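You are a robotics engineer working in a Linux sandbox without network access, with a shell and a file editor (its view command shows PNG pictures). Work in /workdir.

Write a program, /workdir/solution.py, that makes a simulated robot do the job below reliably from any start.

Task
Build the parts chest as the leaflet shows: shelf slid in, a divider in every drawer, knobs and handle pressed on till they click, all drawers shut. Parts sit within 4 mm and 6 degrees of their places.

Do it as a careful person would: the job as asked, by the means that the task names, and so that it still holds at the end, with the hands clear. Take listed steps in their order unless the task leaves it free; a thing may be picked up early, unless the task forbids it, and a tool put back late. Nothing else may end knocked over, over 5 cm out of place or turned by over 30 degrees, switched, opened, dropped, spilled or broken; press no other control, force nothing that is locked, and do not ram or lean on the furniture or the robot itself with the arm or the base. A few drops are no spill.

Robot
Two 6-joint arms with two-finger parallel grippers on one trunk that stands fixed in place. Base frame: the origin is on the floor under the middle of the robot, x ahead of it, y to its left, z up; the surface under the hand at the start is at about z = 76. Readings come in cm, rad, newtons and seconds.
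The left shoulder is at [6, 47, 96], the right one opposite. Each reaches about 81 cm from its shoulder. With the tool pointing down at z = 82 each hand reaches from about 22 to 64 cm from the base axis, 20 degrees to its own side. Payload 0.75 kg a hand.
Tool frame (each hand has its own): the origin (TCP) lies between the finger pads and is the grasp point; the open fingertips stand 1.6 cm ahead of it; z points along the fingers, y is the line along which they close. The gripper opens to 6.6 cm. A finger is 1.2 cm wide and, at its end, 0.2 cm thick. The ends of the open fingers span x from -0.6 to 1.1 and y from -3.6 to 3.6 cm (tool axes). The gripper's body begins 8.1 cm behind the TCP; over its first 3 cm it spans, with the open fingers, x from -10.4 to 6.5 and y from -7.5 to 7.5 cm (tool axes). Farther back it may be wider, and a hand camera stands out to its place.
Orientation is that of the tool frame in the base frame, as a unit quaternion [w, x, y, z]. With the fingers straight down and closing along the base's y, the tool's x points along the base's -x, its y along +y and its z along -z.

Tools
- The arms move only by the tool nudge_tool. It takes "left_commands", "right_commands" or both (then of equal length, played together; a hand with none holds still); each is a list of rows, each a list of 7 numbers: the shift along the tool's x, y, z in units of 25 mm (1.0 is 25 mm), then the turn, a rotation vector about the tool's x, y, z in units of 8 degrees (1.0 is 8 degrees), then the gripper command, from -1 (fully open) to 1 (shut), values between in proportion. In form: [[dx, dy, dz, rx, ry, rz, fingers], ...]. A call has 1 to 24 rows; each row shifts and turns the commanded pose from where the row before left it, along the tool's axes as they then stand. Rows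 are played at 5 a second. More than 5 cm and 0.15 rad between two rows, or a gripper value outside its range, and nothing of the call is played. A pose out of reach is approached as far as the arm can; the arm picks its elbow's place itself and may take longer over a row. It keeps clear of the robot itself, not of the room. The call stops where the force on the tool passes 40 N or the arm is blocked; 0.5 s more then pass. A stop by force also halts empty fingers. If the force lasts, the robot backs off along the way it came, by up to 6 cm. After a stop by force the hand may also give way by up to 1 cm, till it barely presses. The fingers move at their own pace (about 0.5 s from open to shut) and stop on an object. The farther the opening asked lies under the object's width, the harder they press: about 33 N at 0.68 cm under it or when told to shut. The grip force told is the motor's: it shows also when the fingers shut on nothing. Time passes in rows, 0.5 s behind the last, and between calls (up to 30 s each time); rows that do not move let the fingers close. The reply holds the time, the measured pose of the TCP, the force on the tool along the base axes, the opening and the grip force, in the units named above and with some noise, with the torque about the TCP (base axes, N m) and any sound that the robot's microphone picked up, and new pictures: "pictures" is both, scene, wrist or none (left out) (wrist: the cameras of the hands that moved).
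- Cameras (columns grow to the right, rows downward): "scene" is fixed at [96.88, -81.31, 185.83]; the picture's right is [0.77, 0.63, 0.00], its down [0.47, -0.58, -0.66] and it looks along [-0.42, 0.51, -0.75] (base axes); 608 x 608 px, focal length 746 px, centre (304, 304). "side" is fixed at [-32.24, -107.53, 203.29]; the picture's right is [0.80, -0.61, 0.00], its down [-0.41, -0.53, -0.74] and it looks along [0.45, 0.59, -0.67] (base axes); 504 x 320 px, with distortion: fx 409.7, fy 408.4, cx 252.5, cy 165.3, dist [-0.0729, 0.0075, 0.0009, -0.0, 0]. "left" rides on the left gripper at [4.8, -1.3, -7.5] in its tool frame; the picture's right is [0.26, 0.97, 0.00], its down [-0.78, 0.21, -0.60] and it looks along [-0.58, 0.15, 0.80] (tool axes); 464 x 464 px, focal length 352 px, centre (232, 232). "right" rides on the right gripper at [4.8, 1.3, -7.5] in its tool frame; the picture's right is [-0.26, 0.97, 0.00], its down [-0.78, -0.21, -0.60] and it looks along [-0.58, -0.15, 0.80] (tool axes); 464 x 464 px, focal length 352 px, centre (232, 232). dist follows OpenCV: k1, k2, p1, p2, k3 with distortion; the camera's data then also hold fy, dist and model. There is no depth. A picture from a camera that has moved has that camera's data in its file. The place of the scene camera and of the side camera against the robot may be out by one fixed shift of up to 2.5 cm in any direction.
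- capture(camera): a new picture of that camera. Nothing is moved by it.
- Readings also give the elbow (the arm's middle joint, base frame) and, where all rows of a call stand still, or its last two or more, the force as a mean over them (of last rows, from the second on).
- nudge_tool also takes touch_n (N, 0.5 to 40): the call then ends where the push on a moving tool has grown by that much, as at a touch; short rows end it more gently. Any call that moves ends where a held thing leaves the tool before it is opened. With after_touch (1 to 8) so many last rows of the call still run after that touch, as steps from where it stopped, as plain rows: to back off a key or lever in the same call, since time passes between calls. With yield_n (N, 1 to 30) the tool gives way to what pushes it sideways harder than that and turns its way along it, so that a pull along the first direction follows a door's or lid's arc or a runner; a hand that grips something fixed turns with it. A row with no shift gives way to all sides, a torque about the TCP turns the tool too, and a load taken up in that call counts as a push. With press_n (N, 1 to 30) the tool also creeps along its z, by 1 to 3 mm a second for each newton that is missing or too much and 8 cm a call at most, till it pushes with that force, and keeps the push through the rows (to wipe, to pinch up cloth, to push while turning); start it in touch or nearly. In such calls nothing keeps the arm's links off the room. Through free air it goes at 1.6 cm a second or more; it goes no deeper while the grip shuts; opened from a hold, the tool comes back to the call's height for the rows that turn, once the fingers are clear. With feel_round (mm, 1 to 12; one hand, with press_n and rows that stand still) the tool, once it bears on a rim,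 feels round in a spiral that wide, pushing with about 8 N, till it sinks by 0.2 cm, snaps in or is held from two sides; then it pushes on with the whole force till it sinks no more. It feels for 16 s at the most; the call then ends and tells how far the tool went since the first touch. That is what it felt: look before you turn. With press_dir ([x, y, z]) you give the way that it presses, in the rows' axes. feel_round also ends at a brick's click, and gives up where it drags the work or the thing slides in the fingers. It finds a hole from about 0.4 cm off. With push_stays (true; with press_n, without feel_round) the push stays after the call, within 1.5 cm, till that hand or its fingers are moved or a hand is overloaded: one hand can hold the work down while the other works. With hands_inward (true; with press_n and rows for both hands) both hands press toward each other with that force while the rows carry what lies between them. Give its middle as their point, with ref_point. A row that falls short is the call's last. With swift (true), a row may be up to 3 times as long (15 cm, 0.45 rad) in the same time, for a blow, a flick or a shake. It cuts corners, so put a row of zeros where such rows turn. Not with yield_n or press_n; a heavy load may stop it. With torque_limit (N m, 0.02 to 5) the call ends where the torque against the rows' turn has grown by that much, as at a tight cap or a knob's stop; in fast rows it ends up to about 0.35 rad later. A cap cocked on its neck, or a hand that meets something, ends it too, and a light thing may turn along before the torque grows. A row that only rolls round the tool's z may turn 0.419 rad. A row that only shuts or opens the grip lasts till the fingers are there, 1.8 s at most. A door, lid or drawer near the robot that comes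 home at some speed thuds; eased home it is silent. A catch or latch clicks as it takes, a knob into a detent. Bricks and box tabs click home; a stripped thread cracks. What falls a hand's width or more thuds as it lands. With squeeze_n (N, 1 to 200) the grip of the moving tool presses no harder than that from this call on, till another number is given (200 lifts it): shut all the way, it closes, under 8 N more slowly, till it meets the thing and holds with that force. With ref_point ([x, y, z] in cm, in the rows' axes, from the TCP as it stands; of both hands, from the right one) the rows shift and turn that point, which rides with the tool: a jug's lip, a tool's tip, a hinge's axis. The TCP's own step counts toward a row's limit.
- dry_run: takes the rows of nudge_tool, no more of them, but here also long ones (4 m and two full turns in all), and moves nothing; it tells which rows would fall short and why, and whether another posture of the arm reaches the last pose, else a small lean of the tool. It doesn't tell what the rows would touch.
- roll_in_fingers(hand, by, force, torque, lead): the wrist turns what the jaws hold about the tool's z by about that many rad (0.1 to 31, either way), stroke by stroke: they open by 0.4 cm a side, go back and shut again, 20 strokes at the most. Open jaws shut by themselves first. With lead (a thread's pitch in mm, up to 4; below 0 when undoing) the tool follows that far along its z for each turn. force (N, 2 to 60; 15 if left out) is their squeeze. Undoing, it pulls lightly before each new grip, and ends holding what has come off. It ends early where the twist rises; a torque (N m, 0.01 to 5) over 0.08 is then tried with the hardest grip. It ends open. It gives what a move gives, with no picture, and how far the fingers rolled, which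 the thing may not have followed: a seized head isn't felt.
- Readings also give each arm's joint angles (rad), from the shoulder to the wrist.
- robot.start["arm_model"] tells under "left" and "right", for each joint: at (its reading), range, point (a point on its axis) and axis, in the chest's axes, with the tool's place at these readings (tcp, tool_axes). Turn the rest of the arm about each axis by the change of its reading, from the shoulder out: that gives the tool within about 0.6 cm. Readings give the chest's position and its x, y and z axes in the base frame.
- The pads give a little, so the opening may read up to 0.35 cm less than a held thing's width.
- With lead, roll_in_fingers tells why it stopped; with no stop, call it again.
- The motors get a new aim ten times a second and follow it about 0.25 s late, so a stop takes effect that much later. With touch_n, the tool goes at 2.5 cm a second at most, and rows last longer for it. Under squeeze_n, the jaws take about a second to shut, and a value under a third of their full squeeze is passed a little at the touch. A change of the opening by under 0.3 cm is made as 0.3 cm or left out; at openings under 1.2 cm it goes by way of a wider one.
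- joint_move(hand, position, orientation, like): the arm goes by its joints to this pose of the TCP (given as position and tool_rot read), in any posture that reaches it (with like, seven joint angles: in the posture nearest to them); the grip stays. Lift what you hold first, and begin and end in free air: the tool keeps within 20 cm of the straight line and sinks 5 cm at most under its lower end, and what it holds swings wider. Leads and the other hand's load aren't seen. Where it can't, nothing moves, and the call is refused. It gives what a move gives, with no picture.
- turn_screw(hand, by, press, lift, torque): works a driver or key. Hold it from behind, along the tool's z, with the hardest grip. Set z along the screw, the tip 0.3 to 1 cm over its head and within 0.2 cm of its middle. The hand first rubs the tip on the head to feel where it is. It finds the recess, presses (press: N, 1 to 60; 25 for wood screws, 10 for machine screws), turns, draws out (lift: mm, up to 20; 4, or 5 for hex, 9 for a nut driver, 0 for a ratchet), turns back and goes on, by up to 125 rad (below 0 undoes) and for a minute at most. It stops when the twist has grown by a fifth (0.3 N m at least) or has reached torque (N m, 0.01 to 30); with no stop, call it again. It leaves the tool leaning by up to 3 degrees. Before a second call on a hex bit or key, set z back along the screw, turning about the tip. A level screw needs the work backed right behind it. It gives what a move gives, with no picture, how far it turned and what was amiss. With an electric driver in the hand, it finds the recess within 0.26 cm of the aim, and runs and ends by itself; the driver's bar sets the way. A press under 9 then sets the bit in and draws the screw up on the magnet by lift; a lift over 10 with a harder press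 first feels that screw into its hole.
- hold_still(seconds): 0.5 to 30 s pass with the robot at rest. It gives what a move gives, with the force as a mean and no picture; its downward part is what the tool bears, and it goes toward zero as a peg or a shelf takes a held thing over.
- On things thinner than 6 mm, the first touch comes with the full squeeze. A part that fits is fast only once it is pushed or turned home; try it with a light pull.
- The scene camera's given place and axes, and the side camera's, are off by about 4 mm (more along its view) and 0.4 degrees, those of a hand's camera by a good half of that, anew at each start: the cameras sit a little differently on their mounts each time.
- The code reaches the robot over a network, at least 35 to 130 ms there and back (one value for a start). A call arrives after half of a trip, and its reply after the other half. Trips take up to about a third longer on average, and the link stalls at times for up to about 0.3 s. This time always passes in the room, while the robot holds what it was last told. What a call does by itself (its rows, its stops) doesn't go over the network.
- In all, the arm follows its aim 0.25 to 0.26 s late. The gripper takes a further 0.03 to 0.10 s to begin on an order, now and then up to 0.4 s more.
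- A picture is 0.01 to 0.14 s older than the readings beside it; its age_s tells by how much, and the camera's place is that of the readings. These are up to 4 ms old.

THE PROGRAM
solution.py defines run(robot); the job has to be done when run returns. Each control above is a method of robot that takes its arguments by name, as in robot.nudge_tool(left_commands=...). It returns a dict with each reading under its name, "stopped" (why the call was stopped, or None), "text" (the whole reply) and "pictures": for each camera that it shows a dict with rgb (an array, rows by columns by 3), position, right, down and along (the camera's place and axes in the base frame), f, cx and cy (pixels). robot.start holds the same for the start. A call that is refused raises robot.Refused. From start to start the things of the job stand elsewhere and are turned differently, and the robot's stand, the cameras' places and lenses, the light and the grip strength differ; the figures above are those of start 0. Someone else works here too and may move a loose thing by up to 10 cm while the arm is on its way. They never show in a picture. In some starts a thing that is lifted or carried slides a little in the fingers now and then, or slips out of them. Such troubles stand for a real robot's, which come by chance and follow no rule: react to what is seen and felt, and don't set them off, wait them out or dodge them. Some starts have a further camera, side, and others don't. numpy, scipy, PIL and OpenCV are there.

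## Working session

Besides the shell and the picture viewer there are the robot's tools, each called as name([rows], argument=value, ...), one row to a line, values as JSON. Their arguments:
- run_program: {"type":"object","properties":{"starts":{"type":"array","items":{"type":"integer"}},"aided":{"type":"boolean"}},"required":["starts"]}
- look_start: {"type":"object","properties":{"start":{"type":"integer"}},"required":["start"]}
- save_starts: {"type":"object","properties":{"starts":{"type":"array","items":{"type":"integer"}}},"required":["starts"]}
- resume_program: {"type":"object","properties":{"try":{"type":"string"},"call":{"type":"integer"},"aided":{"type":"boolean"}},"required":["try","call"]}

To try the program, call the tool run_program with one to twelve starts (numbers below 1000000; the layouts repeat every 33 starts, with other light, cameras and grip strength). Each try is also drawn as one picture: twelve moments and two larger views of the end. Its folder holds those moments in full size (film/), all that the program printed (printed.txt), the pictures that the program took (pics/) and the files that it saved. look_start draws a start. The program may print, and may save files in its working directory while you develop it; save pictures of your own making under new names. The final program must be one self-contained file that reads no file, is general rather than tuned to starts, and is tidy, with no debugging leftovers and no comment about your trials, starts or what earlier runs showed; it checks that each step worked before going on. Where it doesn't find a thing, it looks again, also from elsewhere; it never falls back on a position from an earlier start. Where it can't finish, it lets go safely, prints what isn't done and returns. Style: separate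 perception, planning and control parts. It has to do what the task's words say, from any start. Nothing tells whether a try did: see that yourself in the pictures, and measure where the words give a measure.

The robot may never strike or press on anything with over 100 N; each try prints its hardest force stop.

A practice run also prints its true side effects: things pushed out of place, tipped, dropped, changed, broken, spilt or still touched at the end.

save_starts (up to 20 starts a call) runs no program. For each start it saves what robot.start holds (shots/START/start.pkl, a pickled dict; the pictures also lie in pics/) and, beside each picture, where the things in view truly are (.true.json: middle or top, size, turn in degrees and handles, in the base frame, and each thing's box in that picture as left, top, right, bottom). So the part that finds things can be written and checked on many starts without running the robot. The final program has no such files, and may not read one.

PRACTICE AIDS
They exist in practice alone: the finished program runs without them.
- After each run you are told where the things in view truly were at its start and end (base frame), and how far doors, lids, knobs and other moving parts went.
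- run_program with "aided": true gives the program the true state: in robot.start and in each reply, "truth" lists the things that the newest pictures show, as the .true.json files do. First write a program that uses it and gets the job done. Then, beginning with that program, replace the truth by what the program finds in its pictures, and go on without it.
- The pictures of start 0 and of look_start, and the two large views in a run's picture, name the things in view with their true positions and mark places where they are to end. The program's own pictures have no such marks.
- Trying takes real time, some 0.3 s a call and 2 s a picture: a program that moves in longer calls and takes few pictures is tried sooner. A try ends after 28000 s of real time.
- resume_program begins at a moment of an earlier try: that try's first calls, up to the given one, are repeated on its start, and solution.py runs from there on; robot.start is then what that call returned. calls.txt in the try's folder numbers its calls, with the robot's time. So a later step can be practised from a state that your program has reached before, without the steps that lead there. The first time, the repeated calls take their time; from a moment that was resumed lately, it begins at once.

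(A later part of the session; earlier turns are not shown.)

```bash
cd /workdir/dev; cat src/57* src/58* src/60*
```

```text
# ---------------------------------------------------------------------------
# Planning: where the parts belong and how the hands get them there
# ---------------------------------------------------------------------------

SHELF_SEAT = pose((0.05, 0, CASE_LEDGE))
DIVIDER_SEAT = pose(GROOVE)
KNOB_SEAT = pose(HOLE)
BAYS = [pose((0, y, z + 0.06)) for z in (CASE_FLOOR, CASE_LEDGE + SHELF_PLATE) for y in (-BAY_PITCH, 0, BAY_PITCH)]
HANDLE_SEAT = pose((0, 0, SOCKET_TOP))
MOUTH_GAP = 1.0

# The ways of a part's back into the case's mouth. Below the shelf a drawer has to duck under the ledges.
SHELF_ENTRY, UPPER_ENTRY = [(0.9, 0, 0.4)], [(0.9, 0, 0.24)]
LOWER_ENTRY = [(0.3, 0, 0.3), (0.45, 0, -0.18), (1.1, 0, -0.08)]


def twins(seat):
    """The seats of a part that is the same either way round."""
    return [seat, turned(seat)]


def shortfall(tool, opening):
    """How far a tool pose, given in the case's frame, has to be drawn back to stay before the case's front."""
    fingers, balls = apply(tool, finger_points(round(opening, 1))), apply(tool, BALLS) + BALL_RADIUS * (X - Z)
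    points = np.vstack([fingers[fingers[:, 2] < CASE_TOP + 1], balls[balls[:, 2] < SOCKET_TOP]])
    return max(0.0, np.max(points[:, 0], initial=-np.inf) - CASE_FRONT + 0.4)


def mouth_depth(shape, seat):
    """How far a part slides from where its back meets the case's front to its seat."""
    return seat[0, 3] + shape.high[0] - CASE_FRONT


def slide_stations(shape, seat, grip):
    """Tool poses in the case's frame at which a part starts to slide in and at which it is let go."""
    tool = seat @ grip.pose
    short = shortfall(tool, grip.opening)
    if seat[0, 3] - short < CASE_FRONT + 1.0:
        return []
    return [shifted(tool, -X * back) for back in (mouth_depth(shape, seat) + MOUTH_GAP, short)]


def station_costs(arm, relief, targets, stations, opening):
    """For each frame of the target, the cost of working at the most awkward of some tool poses on it."""
    if not stations:
        return np.full(len(targets), np.inf)
    costs = np.max([arm.strain(targets @ station) for station in stations], axis=0)
    reached = np.flatnonzero(costs < np.inf)
    costs[reached] += np.max([relief.crowding(targets[reached] @ station, opening) for station in stations], axis=0)
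    return costs


def slide_costs(arm, relief, cases, shape, seats, grips):
    """The cost of sliding a part into the case: a row for each frame of the case and a column for each grip."""
    costs = np.stack([np.min([station_costs(arm, relief, cases, slide_stations(shape, seat, grip), grip.opening)
                              for seat in seats], axis=0) for grip in grips], 1)
    reached = np.flatnonzero(costs.min(1) < np.inf)
    waiting = shifted(seats[0], -X * (mouth_depth(shape, seats[0]) + 2 * MOUTH_GAP) + 0.7 * Z)
    load = np.vstack([shape.underside] + [apply(KNOB_SEAT, KNOB.underside)] * (shape is DRAWER))
    costs[reached[~relief.clears(cases[reached] @ waiting, load, 0.8)]] = np.inf
    return costs


def handle_costs(arm, relief, cases, grip):
    """The cost of setting the handle on cases at these frames: a column for each way round."""
    return np.stack([station_costs(arm, relief, cases, [shifted(seat @ grip.pose, Z * z) for z in (0.3, 3)], grip.opening)
                     for seat in twins(HANDLE_SEAT)], 1)


def divider_costs(arm, relief, drawers, grip):
    """The cost of setting a divider into drawers at these frames: a column for each way round."""
    seated = [drawers @ seat @ grip.pose for seat in twins(DIVIDER_SEAT)]
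    return np.stack([np.maximum(pose_costs(arm, relief, tools, grip.opening), arm.strain(shifted(tools, Z * (DRAWER_TOP + 2))))
                     for tools in seated], 1)


def plan_watch(arm, relief, blockers, bodies, sights, bearings):
    """A pose from which an open hand's camera sees most of some points, best along one of the bearings.

    blockers are the solids that may hide them, bodies the balls of the other arm that it has to keep off.
    """
    middle = sights.mean(0)
    options = list(itertools.product(np.arange(-180, 180, 15) * DEG, (-10, 5, 20, 35), (0, -25, 25), (17, 21, 26, 32)))
    tools = np.array([pose(axes=tool_axes(yaw, pitch * DEG, lean * DEG)) for yaw, pitch, lean, _ in options])
    reach = np.array([option[3] for option in options])
    rays = (tools @ arm.mount)[:, :3, :3] @ unit([0, -0.12, 1])
    eyes = middle - rays * reach[:, None]
    tools[:, :3, 3] = eyes - tools[:, :3, :3] @ arm.mount[:3, 3]
    costs = arm.strain(tools) + reach / 4 + 6 * (1 - np.max(rays @ np.transpose(bearings), axis=1))
    costs[~relief.clears_hand(tools, 6.6, 1.6, 1.6)] = np.inf
    best = (np.inf, None)
    for index in np.argsort(costs):
        if costs[index] >= best[0]:
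            break
        gap = min(gap_between(body_balls(arm, tools[index], 6.6), body) for body in bodies)
        if gap > 4:
            best = min(best, (costs[index] + 12 * blockers.hide(eyes[index], sights).mean(), index))
    if best[1] is None:
        raise NoWay(f"the {arm.side} hand finds no place to watch from")
    return tools[best[1]]


def meeting_rolls(drawer_tool, knob_tool):
    """The rolls of the knob at which the two hands pass each other, with a cost for each.

    The tools' poses are given in the frames of the parts that they hold.
    """
    holder = body_balls(None, drawer_tool, 5.1)
    gaps = {roll: gap_between(holder, body_balls(None, KNOB_SEAT @ pose(axes=rot_x(roll * DEG)) @ knob_tool, 3.2))
            for roll in (-60, -45, -30, 30, 45, 60)}
    return [(roll, abs(roll) / 25 + max(0.0, 4.0 - gap)) for roll, gap in gaps.items() if gap > 2.0]


def plan_meeting(holder, presser, relief, edge, drawer_tool, knob_tool):
    """Where in the air two hands best press a knob on: the drawer's frame and the knob's seat."""
    level = np.array([flat_pose(x, y, yaw * DEG, TABLE_Z + height) for x in edge + np.array([4, 7, 10, 13])
                      for y in (0, 8, 16) for yaw in range(60, 121, 15) for height in (4.5, 6.5, 9, 13)])
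    best = (np.inf, None, None)
    for (roll, cost), share in itertools.product(meeting_rolls(drawer_tool, knob_tool), (0, 0.5)):
        frames = level @ pose(axes=rot_x(-share * roll * DEG))
        seat = KNOB_SEAT @ pose(axes=rot_x(roll * DEG))
        totals = (cost + share + (frames[:, 2, 3] - TABLE_Z) / 3 + 3 * ramp(frames[:, 0, 3], edge + 9, edge + 4)
                  + station_costs(holder, relief, frames, [drawer_tool, shifted(drawer_tool, -3 * X)], 6.6)
                  + station_costs(presser, relief, frames, [shifted(seat @ knob_tool, X * x) for x in (-4, 3)], 3.2))
        totals[~relief.clears(frames, DRAWER.underside, 1.2, floor=1.2)] = np.inf
        best = min(best, (totals.min(), frames[totals.argmin()], seat), key=lambda entry: entry[0])
    if best[0] == np.inf:
        raise NoWay("no room for the hands to meet")
    return best[1:]
# ---------------------------------------------------------------------------
# Planning: where things have to stand for each step, and which hand takes them how
# ---------------------------------------------------------------------------

STORE_Y, WATCHED_Y = 17.0, -15.0
WAYS_IN = {SHELF: X, DRAWER: X, DIVIDER: -Z, HANDLE: -Z}


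def finite_ways(arm, grips, costs):
    return [(arm, grip, cost) for grip, cost in zip(grips, costs) if cost < np.inf]


def push_poses(part, push, short):
    """Tool poses on a part's target: to look at the part from, to start pushing at and to end at."""
    start, end = (shifted(part.seat @ push.approach, -WAYS_IN[part.shape] * back) for back in (short + 0.6, -0.3))
    return hovering(shifted(start, -WAYS_IN[part.shape] * 1.2)), start, end


def push_costs(ways, part, relief, targets):
    """The cost of pushing a part home: a row for each frame of its target and a column for each way (arm, push)."""
    return np.stack([station_costs(arm, relief, targets, push_poses(part, push, distance(part.frame, part.seat)), 1.0)
                     + push.price(arm) for arm, push in ways], 1)


class Stations:
    """The costs of the places at which the steps may be done, and the ways (arm, grip, cost of going on) to do them.

    The right arm fits the shelf, the dividers and the knobs; the left one holds the drawers and slides them in.
    """

    def __init__(self, world, left, right):
        self.world, self.left, self.right = world, left, right

    def case_for_drawers(self, relief, frames):
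        """Once filled the case stays, so the handle has to be set on there too, and must not lie close to it."""
        costs = 1.5 * np.max([slide_costs(self.left, relief, frames, DRAWER, [bay], DRAWER_GRIPS[5:6])[:, 0]
                              for bay in BAYS[:3:2]], axis=0)
        good = np.flatnonzero(costs < np.inf)
        arms, cases = (self.left, self.right), frames[good]
        grips = BAR_GRIPS if any(handle.frame[2, 2] > 0.5 for handle in self.world.all(HANDLE)) else LEG_GRIPS
        costs[good] += 0.7 * np.min([handle_costs(arm, relief, cases, grip) for arm in arms for grip in grips], (0, 2))
        costs[good] += 0.3 * np.min([arm.strain(cases @ shifted(HANDLE_SEAT @ push.approach, 4 * Z)) + push.cost
                                     for arm in arms for push in PUSHES[HANDLE]], axis=0)
        for handle in self.world.all(HANDLE):
            costs[good] += 12 * ramp(np.linalg.norm(cases[:, :2, 3] - handle.frame[:2, 3], axis=1), 19, 13)
        return costs

    def case_for_shelf(self, relief, frames):
        """The left hand has to be able to look into the case's front."""
        costs = 1.5 * slide_costs(self.right, relief, frames, SHELF, [SHELF_SEAT], SHELF_GRIPS[3:5]).max(1)
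        costs[(frames[:, 1, 3] < WATCHED_Y) | (frames[:, 1, 0] > 0.6)] = np.inf
        good = np.flatnonzero(costs < np.inf)
        costs[good] += np.minimum(self.case_for_drawers(relief, frames[good]), MOVE_PRICE)
        return costs

    def shelf_ways(self, relief, case):
        costs = slide_costs(self.right, relief, case.frame[None], SHELF, twins(SHELF_SEAT), SHELF_GRIPS)[0]
        return finite_ways(self.right, SHELF_GRIPS, costs)

    def dividing_costs(self, ways, relief, drawers):
        costs = np.stack([divider_costs(arm, relief, drawers, grip).min(1) + cost for arm, grip, cost in ways], 1)
        return np.where(drawers[:, 1:2, 3] > WATCHED_Y, costs, np.inf)

    def stored(self, ways):
        return lambda relief, frames: readiness(ways, relief, frames) + 2 * MOVE_PRICE * (frames[:, 1, 3] < STORE_Y)

    @property
    def holding_ways(self):
        """A drawer that gets its knob is held at its back, best with the camera looking at its front."""
        return [(self.left, grip, 10.0 * (grip.yaw == 0)) for grip in DRAWER_GRIPS
                if grip.tips[0] > 2 and grip.tips[2] < 2 and grip.pitch in (-20, 42)]

    @property
    def knob_ways(self):
        return [(self.right, grip, (grip.pitch - 22) / 6) for grip in KNOB_GRIPS if grip.yaw == 0 and grip.pitch >= 20]

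    @property
    def sliding_ways(self):
        return [(self.left, grip, 0.0) for grip in DRAWER_GRIPS[5:7]]

    def bay_ways(self, relief, case, bay):
        costs = slide_costs(self.left, relief, case.frame[None], DRAWER, [bay], DRAWER_GRIPS)[0]
        return finite_ways(self.left, DRAWER_GRIPS, costs)

    def handle_ways(self, relief, case):
        grips = LEG_GRIPS + BAR_GRIPS
        return [way for arm in (self.left, self.right) for way in finite_ways(
            arm, grips, [handle_costs(arm, relief, case.frame[None], grip).min() for grip in grips])]

    def readiest(self, things, worth):
        """The thing that stands best for a step, or else the one that is easiest to move."""
        def rank(thing):
            moving = 2 * MOVE_PRICE + taking_cost((self.left, self.right), self.world, thing) + thing.frame[1, 3] / 20
            return min(worth(Relief(self.world, thing), thing.frame[None])[0], moving) + 3 * thing.setbacks
        return min(things, key=rank)
# ---------------------------------------------------------------------------
# Control: one hand, steered in its true pose against friction and sag
# ---------------------------------------------------------------------------

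FULL_OPENING = 6.6
FRICTION_LAG = np.array([0.0045, 0.011, 0.0035, 0.004, 0.002, 0.004])
MOVE_COST = np.array([4.0, 10.0, 4.0, 4.0, 3.0, 2.0])
STIFFNESS = np.array([85.0, 180.0, 250.0, 45.0, 90.0, 20.0]) * 100
MAX_ROWS = 24


class Hand:
    """Keeps track of where a hand is and where its motors aim, and moves it.

    held is the thing in it, hold that thing's frame in the tool's and origin the pose at which it was lifted.
    refuge is a pose in free air to which the hand can go straight back.
    """

    def __init__(self, rig, side, start):
        self.rig, self.side = rig, side
        self.arm = Arm(side, start)
        self.read(start)
        self.aim = self.motors.copy()
        self.sag, self.push, self.lead = np.zeros((3, 6))
        self.set_opening(self.opening)
        self.held = self.hold = self.grip = self.origin = self.refuge = None

    def read(self, reply):
        self.motors = self.arm.motor_angles(reply)
        self.opening = reply[self.side + "_opening"]
        self.force = np.array(reply[self.side + "_wrist_force"], float)

    @property
    def q(self):
        return self.motors + self.arm.offsets

    @property
    def tool(self):
        return self.arm.forward(self.q)

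    @property
    def width(self):
        """The opening that the fingers have or are about to get."""
        return max(self.opening, (1 - self.fingers) / 2 * FULL_OPENING)

    @property
    def body(self):
        return body_balls(self.arm, self.tool, self.width)

    def feels_thing(self):
        return max(0.03, self.grip.width - 0.45) < self.opening < self.grip.width + self.grip.slack + 0.25

    def joints_for(self, tools):
        q = self.arm.solve(np.array(tools))
        if np.any(self.arm.room(q) < -0.03):
            raise Failure(f"the {self.side} hand cannot reach {np.round(tools[-1][:3, 3], 1)}")
        return q

    def rows_through(self, aims):
        """Rows that take the motors' aim through these joint angles."""
        rows, last = [], self.arm.forward(self.aim)
        for aim in aims:
            goal = self.arm.forward(aim)
            whole = difference(last, goal)
            parts = int(max(np.linalg.norm(whole[:3]) / 4.9, np.linalg.norm(whole[3:]) / 0.147)) + 1
            for _ in range(parts):
                step = np.r_[last[:3, :3].T @ whole[:3] / 2.5, last[:3, :3].T @ whole[3:] / (8 * DEG)]
                rows.append([*map(float, step / parts), self.fingers])
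                last = nudged(last, whole / parts)
            self.aim = aim
        return rows

    def aims_along(self, path):
        """Motor aims for a path of true joint angles: each leads its joint by what friction holds back."""
        aims, last = [], self.q
        lead = np.clip(self.aim + self.sag - self.push - self.motors, -FRICTION_LAG, FRICTION_LAG)
        for q in path:
            moving = np.abs(q - last) > 0.0007
            lead = np.where(moving, FRICTION_LAG * np.sign(q - last), 0.6 * lead)
            aims.append(q - self.arm.offsets - self.sag + self.push + lead)
            last = np.where(moving, q, last)
        self.lead = lead
        return aims

    def learn_sag(self, share):
        """Joints that were led to their place show by their miss how far they hang."""
        led = np.abs(self.lead) >= FRICTION_LAG
        self.sag += np.where(led, share, 0.0) * (self.motors - self.aim + self.lead - self.sag)

    def rows_along(self, legs):
        """Rows along legs of true tool poses, with a pause after each."""
        aims = iter(self.aims_along(self.joints_for(np.vstack(legs))))
        return [row for leg in legs for row in self.rows_through([next(aims) for _ in leg]) + self.still(1)]

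    def follow(self, legs, **options):
        return self.rig.follow({self: legs}, **options)

    def move(self, goal, step=2.0, **options):
        return self.follow([straight(self.tool, goal, step)], **options)

    def still(self, count):
        return [[0.0] * 6 + [self.fingers]] * count

    def correction(self, goal, within, point, loose, turn):
        """The cheapest change of the joints that takes a point of the tool to its place; None if it is there.

        Along the direction loose the point may be farther off.
        """
        scale = np.diag([0, 0, 0, 1 / turn, 1 / turn, 1 / turn])
        scale[:3, :3] = (np.eye(3) - 0.7 * np.outer(loose, loose)) / within
        here = self.tool @ pose(point)
        miss = scale @ difference(here, goal @ pose(point))
        if np.linalg.norm(miss[:3]) < 1 and np.linalg.norm(miss[3:]) < 1:
            return None
        slopes = scale @ self.arm.jacobian(self.q, here[:3, 3])
        return np.linalg.solve(slopes.T @ slopes + np.diag((6 * MOVE_COST) ** 2), slopes.T @ miss)

    def steer(self, goal, within, tries, step=2.0, point=FINGERTIP, loose=0 * Z, turn=1.0 * DEG):
        """Moves to a pose and corrects until a point of the tool is that near its place."""
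        if distance(self.tool, goal) > 0.5:
            self.move(goal, step)
        for _ in range(tries):
            change = self.correction(goal, within, point, loose, turn)
            if change is None:
                return
            self.rig.run({self: self.rows_through(self.aims_along([self.q + change]))})
            self.learn_sag(0.5)

    def rows_to_push(self, force, point):
        """Rows that offset the motors' aim so that the tool exerts a force at a point."""
        push = self.arm.jacobian(self.q, point)[:3].T @ force / STIFFNESS
        aims = [self.aim + (push - self.push) * share for share in (1 / 3, 2 / 3, 1)]
        self.push = push
        return self.rows_through(aims)

    def rows_to_twist(self, turn, point):
        """Rows that turn the tool to and fro about a point."""
        change = np.linalg.solve(self.arm.jacobian(self.q, point), np.r_[0, 0, 0, turn])
        return self.rows_through([self.aim + change * share for share in (0.5, 1, 0, -1, 0, 1, 0, -1, -0.5, 0)])

    def set_opening(self, width):
        self.fingers = float(np.clip(1 - 2 * width / FULL_OPENING, -1, 1))

    def open_to(self, width, **options):
        self.set_opening(width)
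        return self.rig.play({self: self.still(1)}, **options)

    def release(self):
        opening = max(self.grip.opening, self.opening + 0.7)
        self.held = self.hold = self.grip = None
        self.open_to(opening)

    def look(self):
        return self.rig.look(self)[0]

    def move_and_look(self, goal, step=2.0):
        return self.rig.views(self.move(goal, step, rest=1, pictures="wrist"))[0]


class Rig:
    """The robot with both its hands, and the count of the clicks that it has heard."""

    def __init__(self, robot):
        self.robot, self.clicks = robot, 0
        self.hands = {side: Hand(self, side, robot.start) for side in SIDES}

    def play(self, rows, pictures="none", **options):
        """Plays rows of one or both hands, in as many calls as that takes, until one is stopped."""
        count = max(map(len, rows.values()))
        rows = {hand: own + hand.still(count - len(own)) for hand, own in rows.items()}
        for first in range(0, count, MAX_ROWS):
            commands = {hand.side + "_commands": own[first:first + MAX_ROWS] for hand, own in rows.items()}
            last = first + MAX_ROWS >= count
            try:
                reply = self.robot.nudge_tool(**commands, pictures=pictures if last else "none", **options)
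            except self.robot.Refused as refusal:
                reply = dict(self.robot.hold_still(seconds=0.5), stopped=f"refused: {refusal}")
            self.clicks += "snap" in reply["text"]
            for hand in self.hands.values():
                hand.read(reply)
            if reply["stopped"] or "out of reach" in reply["text"]:
                for hand in rows:
                    hand.aim, hand.push = hand.motors.copy(), np.zeros(6)
                reply["stopped"] = reply["stopped"] or "out of reach"
                break
        return reply

    def run(self, rows, **options):
        """Plays rows that nothing should stop."""
        reply = self.play(rows, **options)
        if reply["stopped"]:
            raise Failure(reply["stopped"])
        return reply

    def follow(self, paths, rest=0, **options):
        """Moves one or both hands along legs of tool poses."""
        reply = self.run({hand: hand.rows_along(legs) + hand.still(rest) for hand, legs in paths.items()}, **options)
        for hand in paths:
            hand.learn_sag(0.7)
        return reply

    def views(self, reply):
        return [View(reply["pictures"][side], hand.arm, hand.motors, hand.opening)
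                for side, hand in self.hands.items() if side in reply["pictures"]]

    def look(self, *hands):
        return self.views(self.run({hand: hand.still(1) for hand in hands}, pictures="wrist"))
```

```bash
cd /workdir/dev; cat src/70* src/75*
```

```text
# ---------------------------------------------------------------------------
# Control: looking for things, taking them and putting them down
# ---------------------------------------------------------------------------

# TCP x, distance to the hand's own side, z; then yaw, pitch and lean toward the middle, in degrees
TOUR = [((36, 3, 101), (5, 0, 0)), ((44, 8, 101), (55, 5, 0)), ((50, 12, 98), (-70, -10, 22)),
        ((50, 12, 102), (35, 14, 0)), ((33, 18, 102), (10, -16, 0)), ((51, 22, 103), (25, 0, 0)),
        ((45, 30, 94), (120, -12, -25)), ((33, 33, 102), (10, -18, 0)), ((43, 42, 103), (15, 10, 0)),
        ((42, 60, 99), (85, -8, -12)), ((35, 54, 102), (0, -10, 6)), ((43, 40, 95), (-80, -5, 12))]
PARKED = ((30, 38, 104), (15, 0, 0))
MOST_SLIDE = 1.3


class Moved(Failure):
    """A thing is found to stand otherwise than the plan supposed."""


def stop_pose(hand, stop):
    (x, y, z), (yaw, pitch, lean) = stop
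    sign = hand.arm.sign
    return pose((x, sign * y, z), tool_axes(-sign * yaw * DEG, pitch * DEG, -sign * lean * DEG))


class Worker:
    """The robot with what it knows of the bench."""

    def __init__(self, rig):
        self.rig, self.world = rig, World()
        self.right, self.left = self.hands = rig.hands["right"], rig.hands["left"]

    @property
    def held(self):
        return [hand.held for hand in self.hands if hand.held]

    @property
    def free_hands(self):
        return [hand for hand in self.hands if not hand.held]

    @property
    def free_arms(self):
        return [hand.arm for hand in self.free_hands]

    def other(self, hand):
        return self.left if hand is self.right else self.right

    def relief(self, *without):
        return Relief(self.world, *self.held, *without)

    def go(self, hand, goal, **options):
        """Moves a hand through free air, clear of the things and of the other hand."""
        load = apply(hand.hold, hand.held.underside) if hand.held else None
        crossing, landing = plan_path(hand.arm, self.relief(), self.other(hand).body, hand.tool, goal, hand.width, load,
                                      bool(hand.held) and hand.held.shape in (CASE, DRAWER))
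        hand.refuge = None
        if landing:
            hand.follow(crossing)
            hand.steer(crossing[-1][-1], 0.3, 1, turn=2 * DEG)
        reply = hand.follow(landing or crossing, **options)
        hand.refuge = goal
        return reply

    def park(self, hand):
        if distance(hand.tool, stop_pose(hand, PARKED)) > 5:
            self.go(hand, stop_pose(hand, PARKED))

    def travel(self, hand, goal, **options):
        if not self.other(hand).held:
            self.park(self.other(hand))
        return self.go(hand, goal, **options)

    def travel_and_look(self, hand, goal):
        return self.rig.views(self.travel(hand, goal, rest=1, pictures="wrist"))[0]

    def tour(self):
        """Pictures of the bench from high above it, taken by the hands that are free."""
        views = []
        for hand in self.free_hands:
            hand.set_opening(FULL_OPENING)
            hand.refuge = None
        for stops in zip(TOUR, TOUR[6:] + TOUR[:6]):
            paths = {hand: [swing(hand.arm, hand.tool, stop_pose(hand, stop))]
                     for hand, stop in zip(self.hands, stops) if not hand.held}
            views += self.rig.views(self.rig.follow(paths, rest=2, pictures="wrist"))
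        keep("tour", views)
        return views

    def peeks(self, places):
        """Pictures of some places on the bench from low down, from each hand that can get them."""
        views, sights = [], np.c_[places, np.full(len(places), TABLE_Z + KNOB_RADIUS)]
        for hand in self.free_hands:
            with contextlib.suppress(NoWay):
                parked = body_balls(self.other(hand).arm, stop_pose(self.other(hand), PARKED), FULL_OPENING)
                goal = plan_watch(hand.arm, self.relief(), Solids(self.world.placed()),
                                  [self.other(hand).body if self.other(hand).held else parked], sights, [-Z])
                views.append(self.travel_and_look(hand, goal))
        keep("peek", views)
        return views

    def survey(self):
        """Takes stock of the bench; where parts are lacking it looks again from elsewhere."""
        world, views = self.world, self.tour()
        if world.edge is None:
            gap, count = calibrate({hand.side: hand.arm for hand in self.hands}, views)
            log("calibration", gap, count)
            if gap > 0.25 or count < 100:
                raise Failure("the hands' pictures of the bench do not agree")
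            for hand in self.hands:
                hand.arm.bench_colour = bench_colour([view for view in views if view.arm is hand.arm])
        take_stock(world, views, self.held)
        places = [thing.frame[None, :2, 3] for thing in world.lost] + [world.blind[::20]] * bool(len(world.blind))
        more = [view for spot in places for view in self.peeks(spot)]
        if more:
            take_stock(world, views + more, self.held)
        for hand in self.free_hands:
            self.park(hand)

    def blockers(self, view, *without):
        """What may hide things in a picture, but for the fingers of the hand that took it."""
        return ([entry for entry in self.world.placed(*without) if entry[0] in (CASE, DRAWER, SHELF, DIVIDER, KNOB)]
                + [(hand_shape(round(hand.opening, 1)), hand.tool) for hand in self.hands if hand.arm is not view.arm])

    def measure(self, thing, view):
        """The frame of a thing on the bench as one camera sees it; what is known of its place follows."""
        frame = fit_standing(thing, view, self.blockers(view, thing))
        if frame is None:
            self.world.lose(thing)
            raise Failure(f"the {thing.shape.name} is not where it was")
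        thing.frame = frame if thing.shape is SHELF else along_bench(thing.frame, frame)
        return frame

    def measure_hold(self, hand, view):
        """Finds the thing between the fingers anew, and tells whether it shows there."""
        thing = hand.held
        frame = fit_held(thing, view.tool @ hand.hold, view, self.blockers(view, thing))
        if frame is not None:
            thing.frame, hand.hold = frame, inverse(view.tool) @ frame
        return frame is not None

    def check_hold(self, hand, view):
        """A drawer that has slid to the very fingertips has to be put down and taken again."""
        seen = self.measure_hold(hand, view)
        if hand.held.shape is DRAWER and not (seen and distance(inverse(hand.hold), hand.grip.pose) < MOST_SLIDE):
            raise Failure("the drawer has slid in the fingers")

    def close_on(self, hand, thing, grip):
        hand.grip, planned = grip, thing.frame
        hand.set_opening(grip.opening)
        over = clearing_height(thing, grip)
        view = self.travel_and_look(hand, hovering(planned @ grip.approach, over + 1.7))
        for last in (False, True):
            seen = self.measure(thing, view)
            change = difference(planned, seen)
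            if np.linalg.norm(change[:3]) > 1.2 or np.linalg.norm(change[3:]) > 12 * DEG:
                hand.move(hand.refuge)
                hand.grip = None
                raise Moved(f"the {thing.shape.name} has moved")
            goal = seen @ grip.approach
            hand.steer(hovering(goal, over), 0.15, 3)
            view = None if last else hand.look()
        hand.steer(goal, 0.15, 3, step=1.0)
        log("at grip", dd(goal, hand.tool))
        hand.open_to(0)
        log("closed", hand.opening)
        if not hand.feels_thing():
            raise Failure(f"the fingers missed the {thing.shape.name}")
        off = difference(inverse(hand.tool) @ seen, inverse(grip.approach))
        hand.held, hand.hold = thing, nudged(inverse(grip.pose), -off * (1, 0, 1, 0, 1, 0))

    def take(self, hand, thing, grip):
        log("TAKE", thing.shape.name, hand.side, grip.tips, grip.yaw, grip.pitch, grip.lean, desc(thing.frame))
        self.close_on(hand, thing, grip)
        if thing.shape is CASE:
            for part in thing.fitted:
                part.home = False
        before, after = (apply(frame, thing.underside)[:, 2].min() for frame in (thing.frame, hand.tool @ hand.hold))
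        hand.refuge = hand.origin = hand.arm.within_reach(shifted(hand.tool, Z * (1.9 + max(0.0, before - after))))
        self.check_hold(hand, hand.move_and_look(hand.origin, 1.0))

    def put(self, hand, frame):
        thing = hand.held
        log("PUT", thing.shape.name, desc(frame))
        above = hand.arm.within_reach(shifted(setting_down(frame[None], hand.hold, hand.grip.opening)[0], Z * 1.6))
        self.measure_hold(hand, self.travel_and_look(hand, above))
        goal = setting_down(frame[None], hand.hold, hand.grip.opening)[0]
        hand.move(shifted(goal, Z * 0.4), 1.0)
        hand.move(shifted(goal, -Z * 0.1), 0.5)
        thing.frame = along_bench(frame, hand.tool @ hand.hold)
        hand.release()
        hand.refuge = hand.arm.within_reach(hovering(hand.tool))
        self.measure(thing, hand.move_and_look(hand.refuge))

    def put_down(self, hand, worth=None):
        self.put(hand, plan_put(hand.arm, self.world, hand.held, hand.hold, hand.grip.opening, worth))

    def carry(self, thing, arm, grip, spot):
        self.take(self.rig.hands[arm.side], thing, grip)
        self.put(self.rig.hands[arm.side], spot)
        thing.setbacks = min(thing.setbacks, 1)

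    def make_room(self, thing, plan, *spared):
        """Moves a neighbour that hinders a plan for a thing."""
        others = [other for other in self.world.things if movable(other) and other not in (thing, *spared, *self.held)]
        other, worth = plan_room(self.free_arms, self.world, thing, others, plan)
        log("MAKE ROOM for", thing.shape.name, other.shape.name)
        self.shift(other, worth, thing, *spared)

    def make_room_at(self, thing, worth):
        """Moves a neighbour for whose sake nothing can be done with a thing where it stands."""
        def plan(world):
            if worth(Relief(world, thing), thing.frame[None])[0] == np.inf:
                raise NoWay(f"no room at the {thing.shape.name}")
        self.make_room(thing, plan)

    def shift(self, thing, worth, *spared):
        """Moves a thing, in as many moves as that takes, to a place where worth is low."""
        def plan(world):
            return plan_move(self.free_arms, world, thing, worth)

        for _ in range(8):
            try:
                move = plan(self.world)
            except NoWay:
                if len(spared) > 1:
                    raise
                self.make_room(thing, plan, *spared)
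                continue
            if move is None:
                return
            with contextlib.suppress(Moved):
                self.carry(thing, *move)
        raise Failure(f"the {thing.shape.name} does not get where it is needed")

    def best_way(self, thing, ways):
        """The hand and the grip of the best of the ways (arm, grip, cost of going on) to take a thing."""
        costs = way_costs(ways, self.relief(thing), thing.frame[None])[0]
        if costs.min() == np.inf:
            raise NoWay(f"no way to take the {thing.shape.name}")
        arm, grip, _ = ways[costs.argmin()]
        return self.rig.hands[arm.side], grip

    def fetch(self, thing, ways):
        """Takes a thing in one of the ways, after moving it if need be; returns the hand."""
        if not ways:
            raise NoWay(f"no way to fit the {thing.shape.name}")
        for _ in range(3):
            self.shift(thing, functools.partial(readiness, ways))
            hand, grip = self.best_way(thing, ways)
            with contextlib.suppress(Moved):
                self.take(hand, thing, grip)
                return hand
        raise Failure(f"the {thing.shape.name} keeps moving")

    def press(self, hands, way, point, forces, twist=0.0):
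        """Pushes harder and harder until it clicks, and tells if it did. A second hand backs the work.

        If that does not do it, a twist under the load may free a pin that binds.
        """
        clicks = self.rig.clicks

        def push(force):
            reply = self.rig.play({hand: hand.rows_to_push(sign * force * way, point) for hand, sign in zip(hands, (1, -1))})
            log("PUSH", force, hands[0].tool[:3, 3], hands[0].force, extras(reply))
            return reply["stopped"]

        for force in forces:
            if push(force) or self.rig.clicks > clicks:
                break
        else:
            if twist:
                self.rig.play({hands[0]: hands[0].rows_to_twist(twist * way, point)})
                log("PUSH twist", self.rig.clicks > clicks)
        push(0)
        return self.rig.clicks > clicks

    def back_out(self, hand):
        """Brings a hand into free air after a failure; if it has no thing any more, that is lost."""
        if hand.grip:
            hand.arm.setbacks[hand.grip] += 1
            if hand.held and not hand.feels_thing():
                hand.held.frame = hand.tool @ hand.hold
                self.world.lose(hand.held)
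            if hand.held not in self.world.things:
                hand.release()
        hand.push = np.zeros(6)
        with contextlib.suppress(Failure):
            hand.move(hand.arm.within_reach(shifted(hand.tool, 2 * Z)) if hand.refuge is None else hand.refuge)

    def regroup(self):
        """Frees the hands and looks the bench over. A divider would not stand, so it stays in the hand."""
        for hand in self.hands:
            self.back_out(hand)
        for hand in self.hands:
            if hand.held and hand.held.shape is DIVIDER:
                self.travel(hand, hand.arm.within_reach(shifted(hand.origin, 2.5 * Z)))
            elif hand.held:
                self.put_down(hand)
        for hand in self.free_hands:
            self.withdraw(hand)
        self.survey()

    def withdraw(self, hand):
        """Parks a hand, by way of a place straight above if no path is found."""
        try:
            self.park(hand)
        except NoWay:
            hand.move(hand.arm.within_reach(shifted(hand.tool, 6 * Z)))
            self.park(hand)

    def let_go(self):
        """Puts down whatever the hands hold and takes them out of the way."""
        for hand in self.hands:
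            with contextlib.suppress(Failure):
                self.back_out(hand)
                if hand.held:
                    self.put_down(hand)
            with contextlib.suppress(Failure):
                if hand.held:
                    self.rig.play({hand: hand.rows_along([straight(hand.tool, shifted(hand.tool, -12 * Z), 0.5)])}, touch_n=6)
                    hand.release()
                self.withdraw(hand)
# ---------------------------------------------------------------------------
# Control: bringing a held part into its seat by sight
# ---------------------------------------------------------------------------

DITHER = [(0, 0), (0, 0), (1, 0), (-1, 0), (0, 1), (0, -1)]


class Docking:
    """Steers the part in a hand to its seat on a target that stands on the bench or is in the other hand.

    way is the direction in which it goes in, and lead its foremost point. The two arms' ideas of
    the room differ a little: anchor is the target's frame as the part's own hand sees it.
    """

    def __init__(self, worker, hand, target, seat, way, lead):
        self.worker, self.hand, self.part, self.target = worker, hand, hand.held, target
        self.seat, self.way, self.lead = seat, way, np.array(lead, float)
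        self.anchor, self.doubt = target.frame, 1.0
        self.other = worker.other(hand)
        self.watched = self.other.held is target

    def goal(self, offset):
        """The tool's pose with the part at an offset from its seat."""
        return self.anchor @ shifted(self.seat, offset) @ inverse(self.hand.hold)

    def offset(self):
        """How far the leading point is from its seated place, along the target's axes."""
        self.follow_target()
        here = inverse(self.anchor) @ self.hand.tool @ self.hand.hold
        return apply(here, self.lead) - apply(self.seat, self.lead)

    def follow_target(self):
        if self.other.held is self.target:
            frame = self.other.tool @ self.other.hold
            self.anchor, self.target.frame = frame @ inverse(self.target.frame) @ self.anchor, frame

    def post_watcher(self, offsets, sights, bearings):
        """Sends the free hand to look at some points of the target, best along one of the bearings."""
        hand, watcher, worker = self.hand, self.other, self.worker
        tools = [self.goal(offset) for offset in offsets]
        blockers = Solids(worker.world.placed(self.part) + self.part.placed(tools[0] @ hand.hold)
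                          + [(hand_shape(round(hand.opening, 1)), tools[0])])
        bodies = [body_balls(hand.arm, tool, hand.opening) for tool in [hand.tool] + tools]
        watcher.set_opening(FULL_OPENING)
        with contextlib.suppress(NoWay):
            goal = plan_watch(watcher.arm, worker.relief(), blockers, bodies, apply(self.anchor, sights),
                              [self.anchor[:3, :3] @ unit(bearing) for bearing in bearings])
            log("WATCH", dd(self.anchor, goal @ watcher.arm.mount)[:3])
            worker.go(watcher, goal)
            self.watched = True

    def sight(self, spread):
        """Measures the part and the target in the pictures of both hands; returns the pictures."""
        hand, other, part, target = self.hand, self.other, self.part, self.target
        views = self.worker.rig.look(*[hand, other][:1 + self.watched])
        self.follow_target()
        part.frame = hand.tool @ hand.hold
        slides = held_ways(hand.tool, part.frame, 0.15, 2 * DEG)
        moves = (held_ways(other.tool, target.frame, 0.15, 2 * DEG) if other.held is target
                 else level_ways(spread, 8 * spread * DEG) + tilting_ways(0.06, 0.15 * DEG))
        apart, none = free_ways(0.15 * self.doubt, 0.35 * DEG * self.doubt), np.zeros((6, 6))
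        part_ways, target_ways = np.vstack([slides, none, none]), np.vstack([none, moves, none])
        anchor_ways = np.vstack([none, moves, ways_about(apart, part.frame, self.anchor)])
        sightings = []
        for view in views:
            if view.arm is hand.arm:
                pair = [(part.look, part.frame, part_ways), (target.look, self.anchor, anchor_ways)]
            else:
                pair = [(part.look, target.frame @ inverse(self.anchor) @ part.frame,
                         np.vstack([slides, none, -apart])), (target.look, target.frame, target_ways)]
            others = self.worker.blockers(view, part, target)
            sightings += [(shape, frame, view, others + [before[:2]], ways)
                          for (shape, frame, ways), before in zip(pair, pair[::-1])]
        mix, qualities = fit_together(sightings)
        for view, pair in zip(views, zip(qualities[::2], qualities[1::2])):
            holder = hand if view.arm is hand.arm else other
            support, count = pair[holder is other]
            if holder.held and support < 0.5 and count >= 12:
                self.worker.measure_hold(holder, view)
                raise Failure(f"the {holder.held.shape.name} has slid in the fingers")
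        if not any(support > 0.55 and count >= 10 for support, count in qualities[1::2]):
            raise Failure(f"the {target.shape.name} is not seen where it was")
        part.frame = nudged(part.frame, mix @ part_ways)
        target.frame, self.anchor = nudged(target.frame, mix @ target_ways), nudged(self.anchor, mix @ anchor_ways)
        if not self.watched:
            target.frame = self.anchor
        hand.hold = inverse(hand.tool) @ part.frame
        if other.held is target:
            other.hold = inverse(other.tool) @ target.frame
        self.doubt = max(0.5, 0.7 * self.doubt)
        report(self, views)
        return views

    def move(self, *offsets, step=0.8):
        self.follow_target()
        goals = [self.goal(offset) for offset in offsets]
        self.hand.follow([straight(start, end, step) for start, end in zip([self.hand.tool] + goals, goals)])

    def steer(self, offset):
        """Moves the part to an offset from its seat, with its leading point exactly on the line."""
        self.follow_target()
        self.hand.steer(self.goal(offset), 0.06, 6, 0.8, apply(self.hand.hold, self.lead),
                        self.anchor[:3, :3] @ self.way, 0.6 * DEG)
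        log("steer", self.offset() - offset)

    def attempts(self, mouth, entry, play):
        """Takes the leading point into the mouth, which lies that far before the seat, time after time.

        entry lists the points of its way in, told from the mouth. Pauses whenever the leading point is seen
        well past the mouth and off its way by less than play.
        """
        sideways = np.array([axis for axis in np.eye(3) if axis @ self.way == 0])
        entry, door = np.array(entry, float), -mouth * self.way
        for dither in DITHER:
            line = door + 0.4 * play * (dither @ sideways)
            for gap, spread in ((0.8, 0.25), (0.35, 0.1)):
                self.sight(spread)
                self.steer(line + sideways @ entry[0] @ sideways - gap * self.way)
            self.move(*line + entry, step=0.4)
            self.sight(0.25)
            depth, aside = (self.offset() - door) @ self.way, sideways @ (self.offset() - entry[-1])
            log("ENTERED", round(depth, 2), "of", entry[-1] @ self.way, aside)
            if depth > 0.5 * entry[-1] @ self.way and np.linalg.norm(aside) < play:
                yield
            self.move(self.offset() - self.way * ((self.offset() - door) @ self.way + 1.2))
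        raise Failure(f"the {self.part.shape.name} does not go in")

    def enter(self, mouth, entry, play):
        next(self.attempts(mouth, entry, play))

    def press(self, forces, twist=0.0):
        hands = [self.hand] + [self.other] * (self.other.held is self.target)
        point = apply(self.hand.tool @ self.hand.hold, self.lead)
        return self.worker.press(hands, self.anchor[:3, :3] @ self.way, point, forces, twist)

    def leave(self, short, retreat):
        """Lets go of the part, which is that much short of its seat, and draws the hand back."""
        hand = self.hand
        self.worker.world.fit(self.part, self.target, self.seat, -short * self.way)
        hand.refuge = hand.arm.within_reach(shifted(hand.tool, retreat))
        hand.release()
        hand.move(hand.refuge)
```

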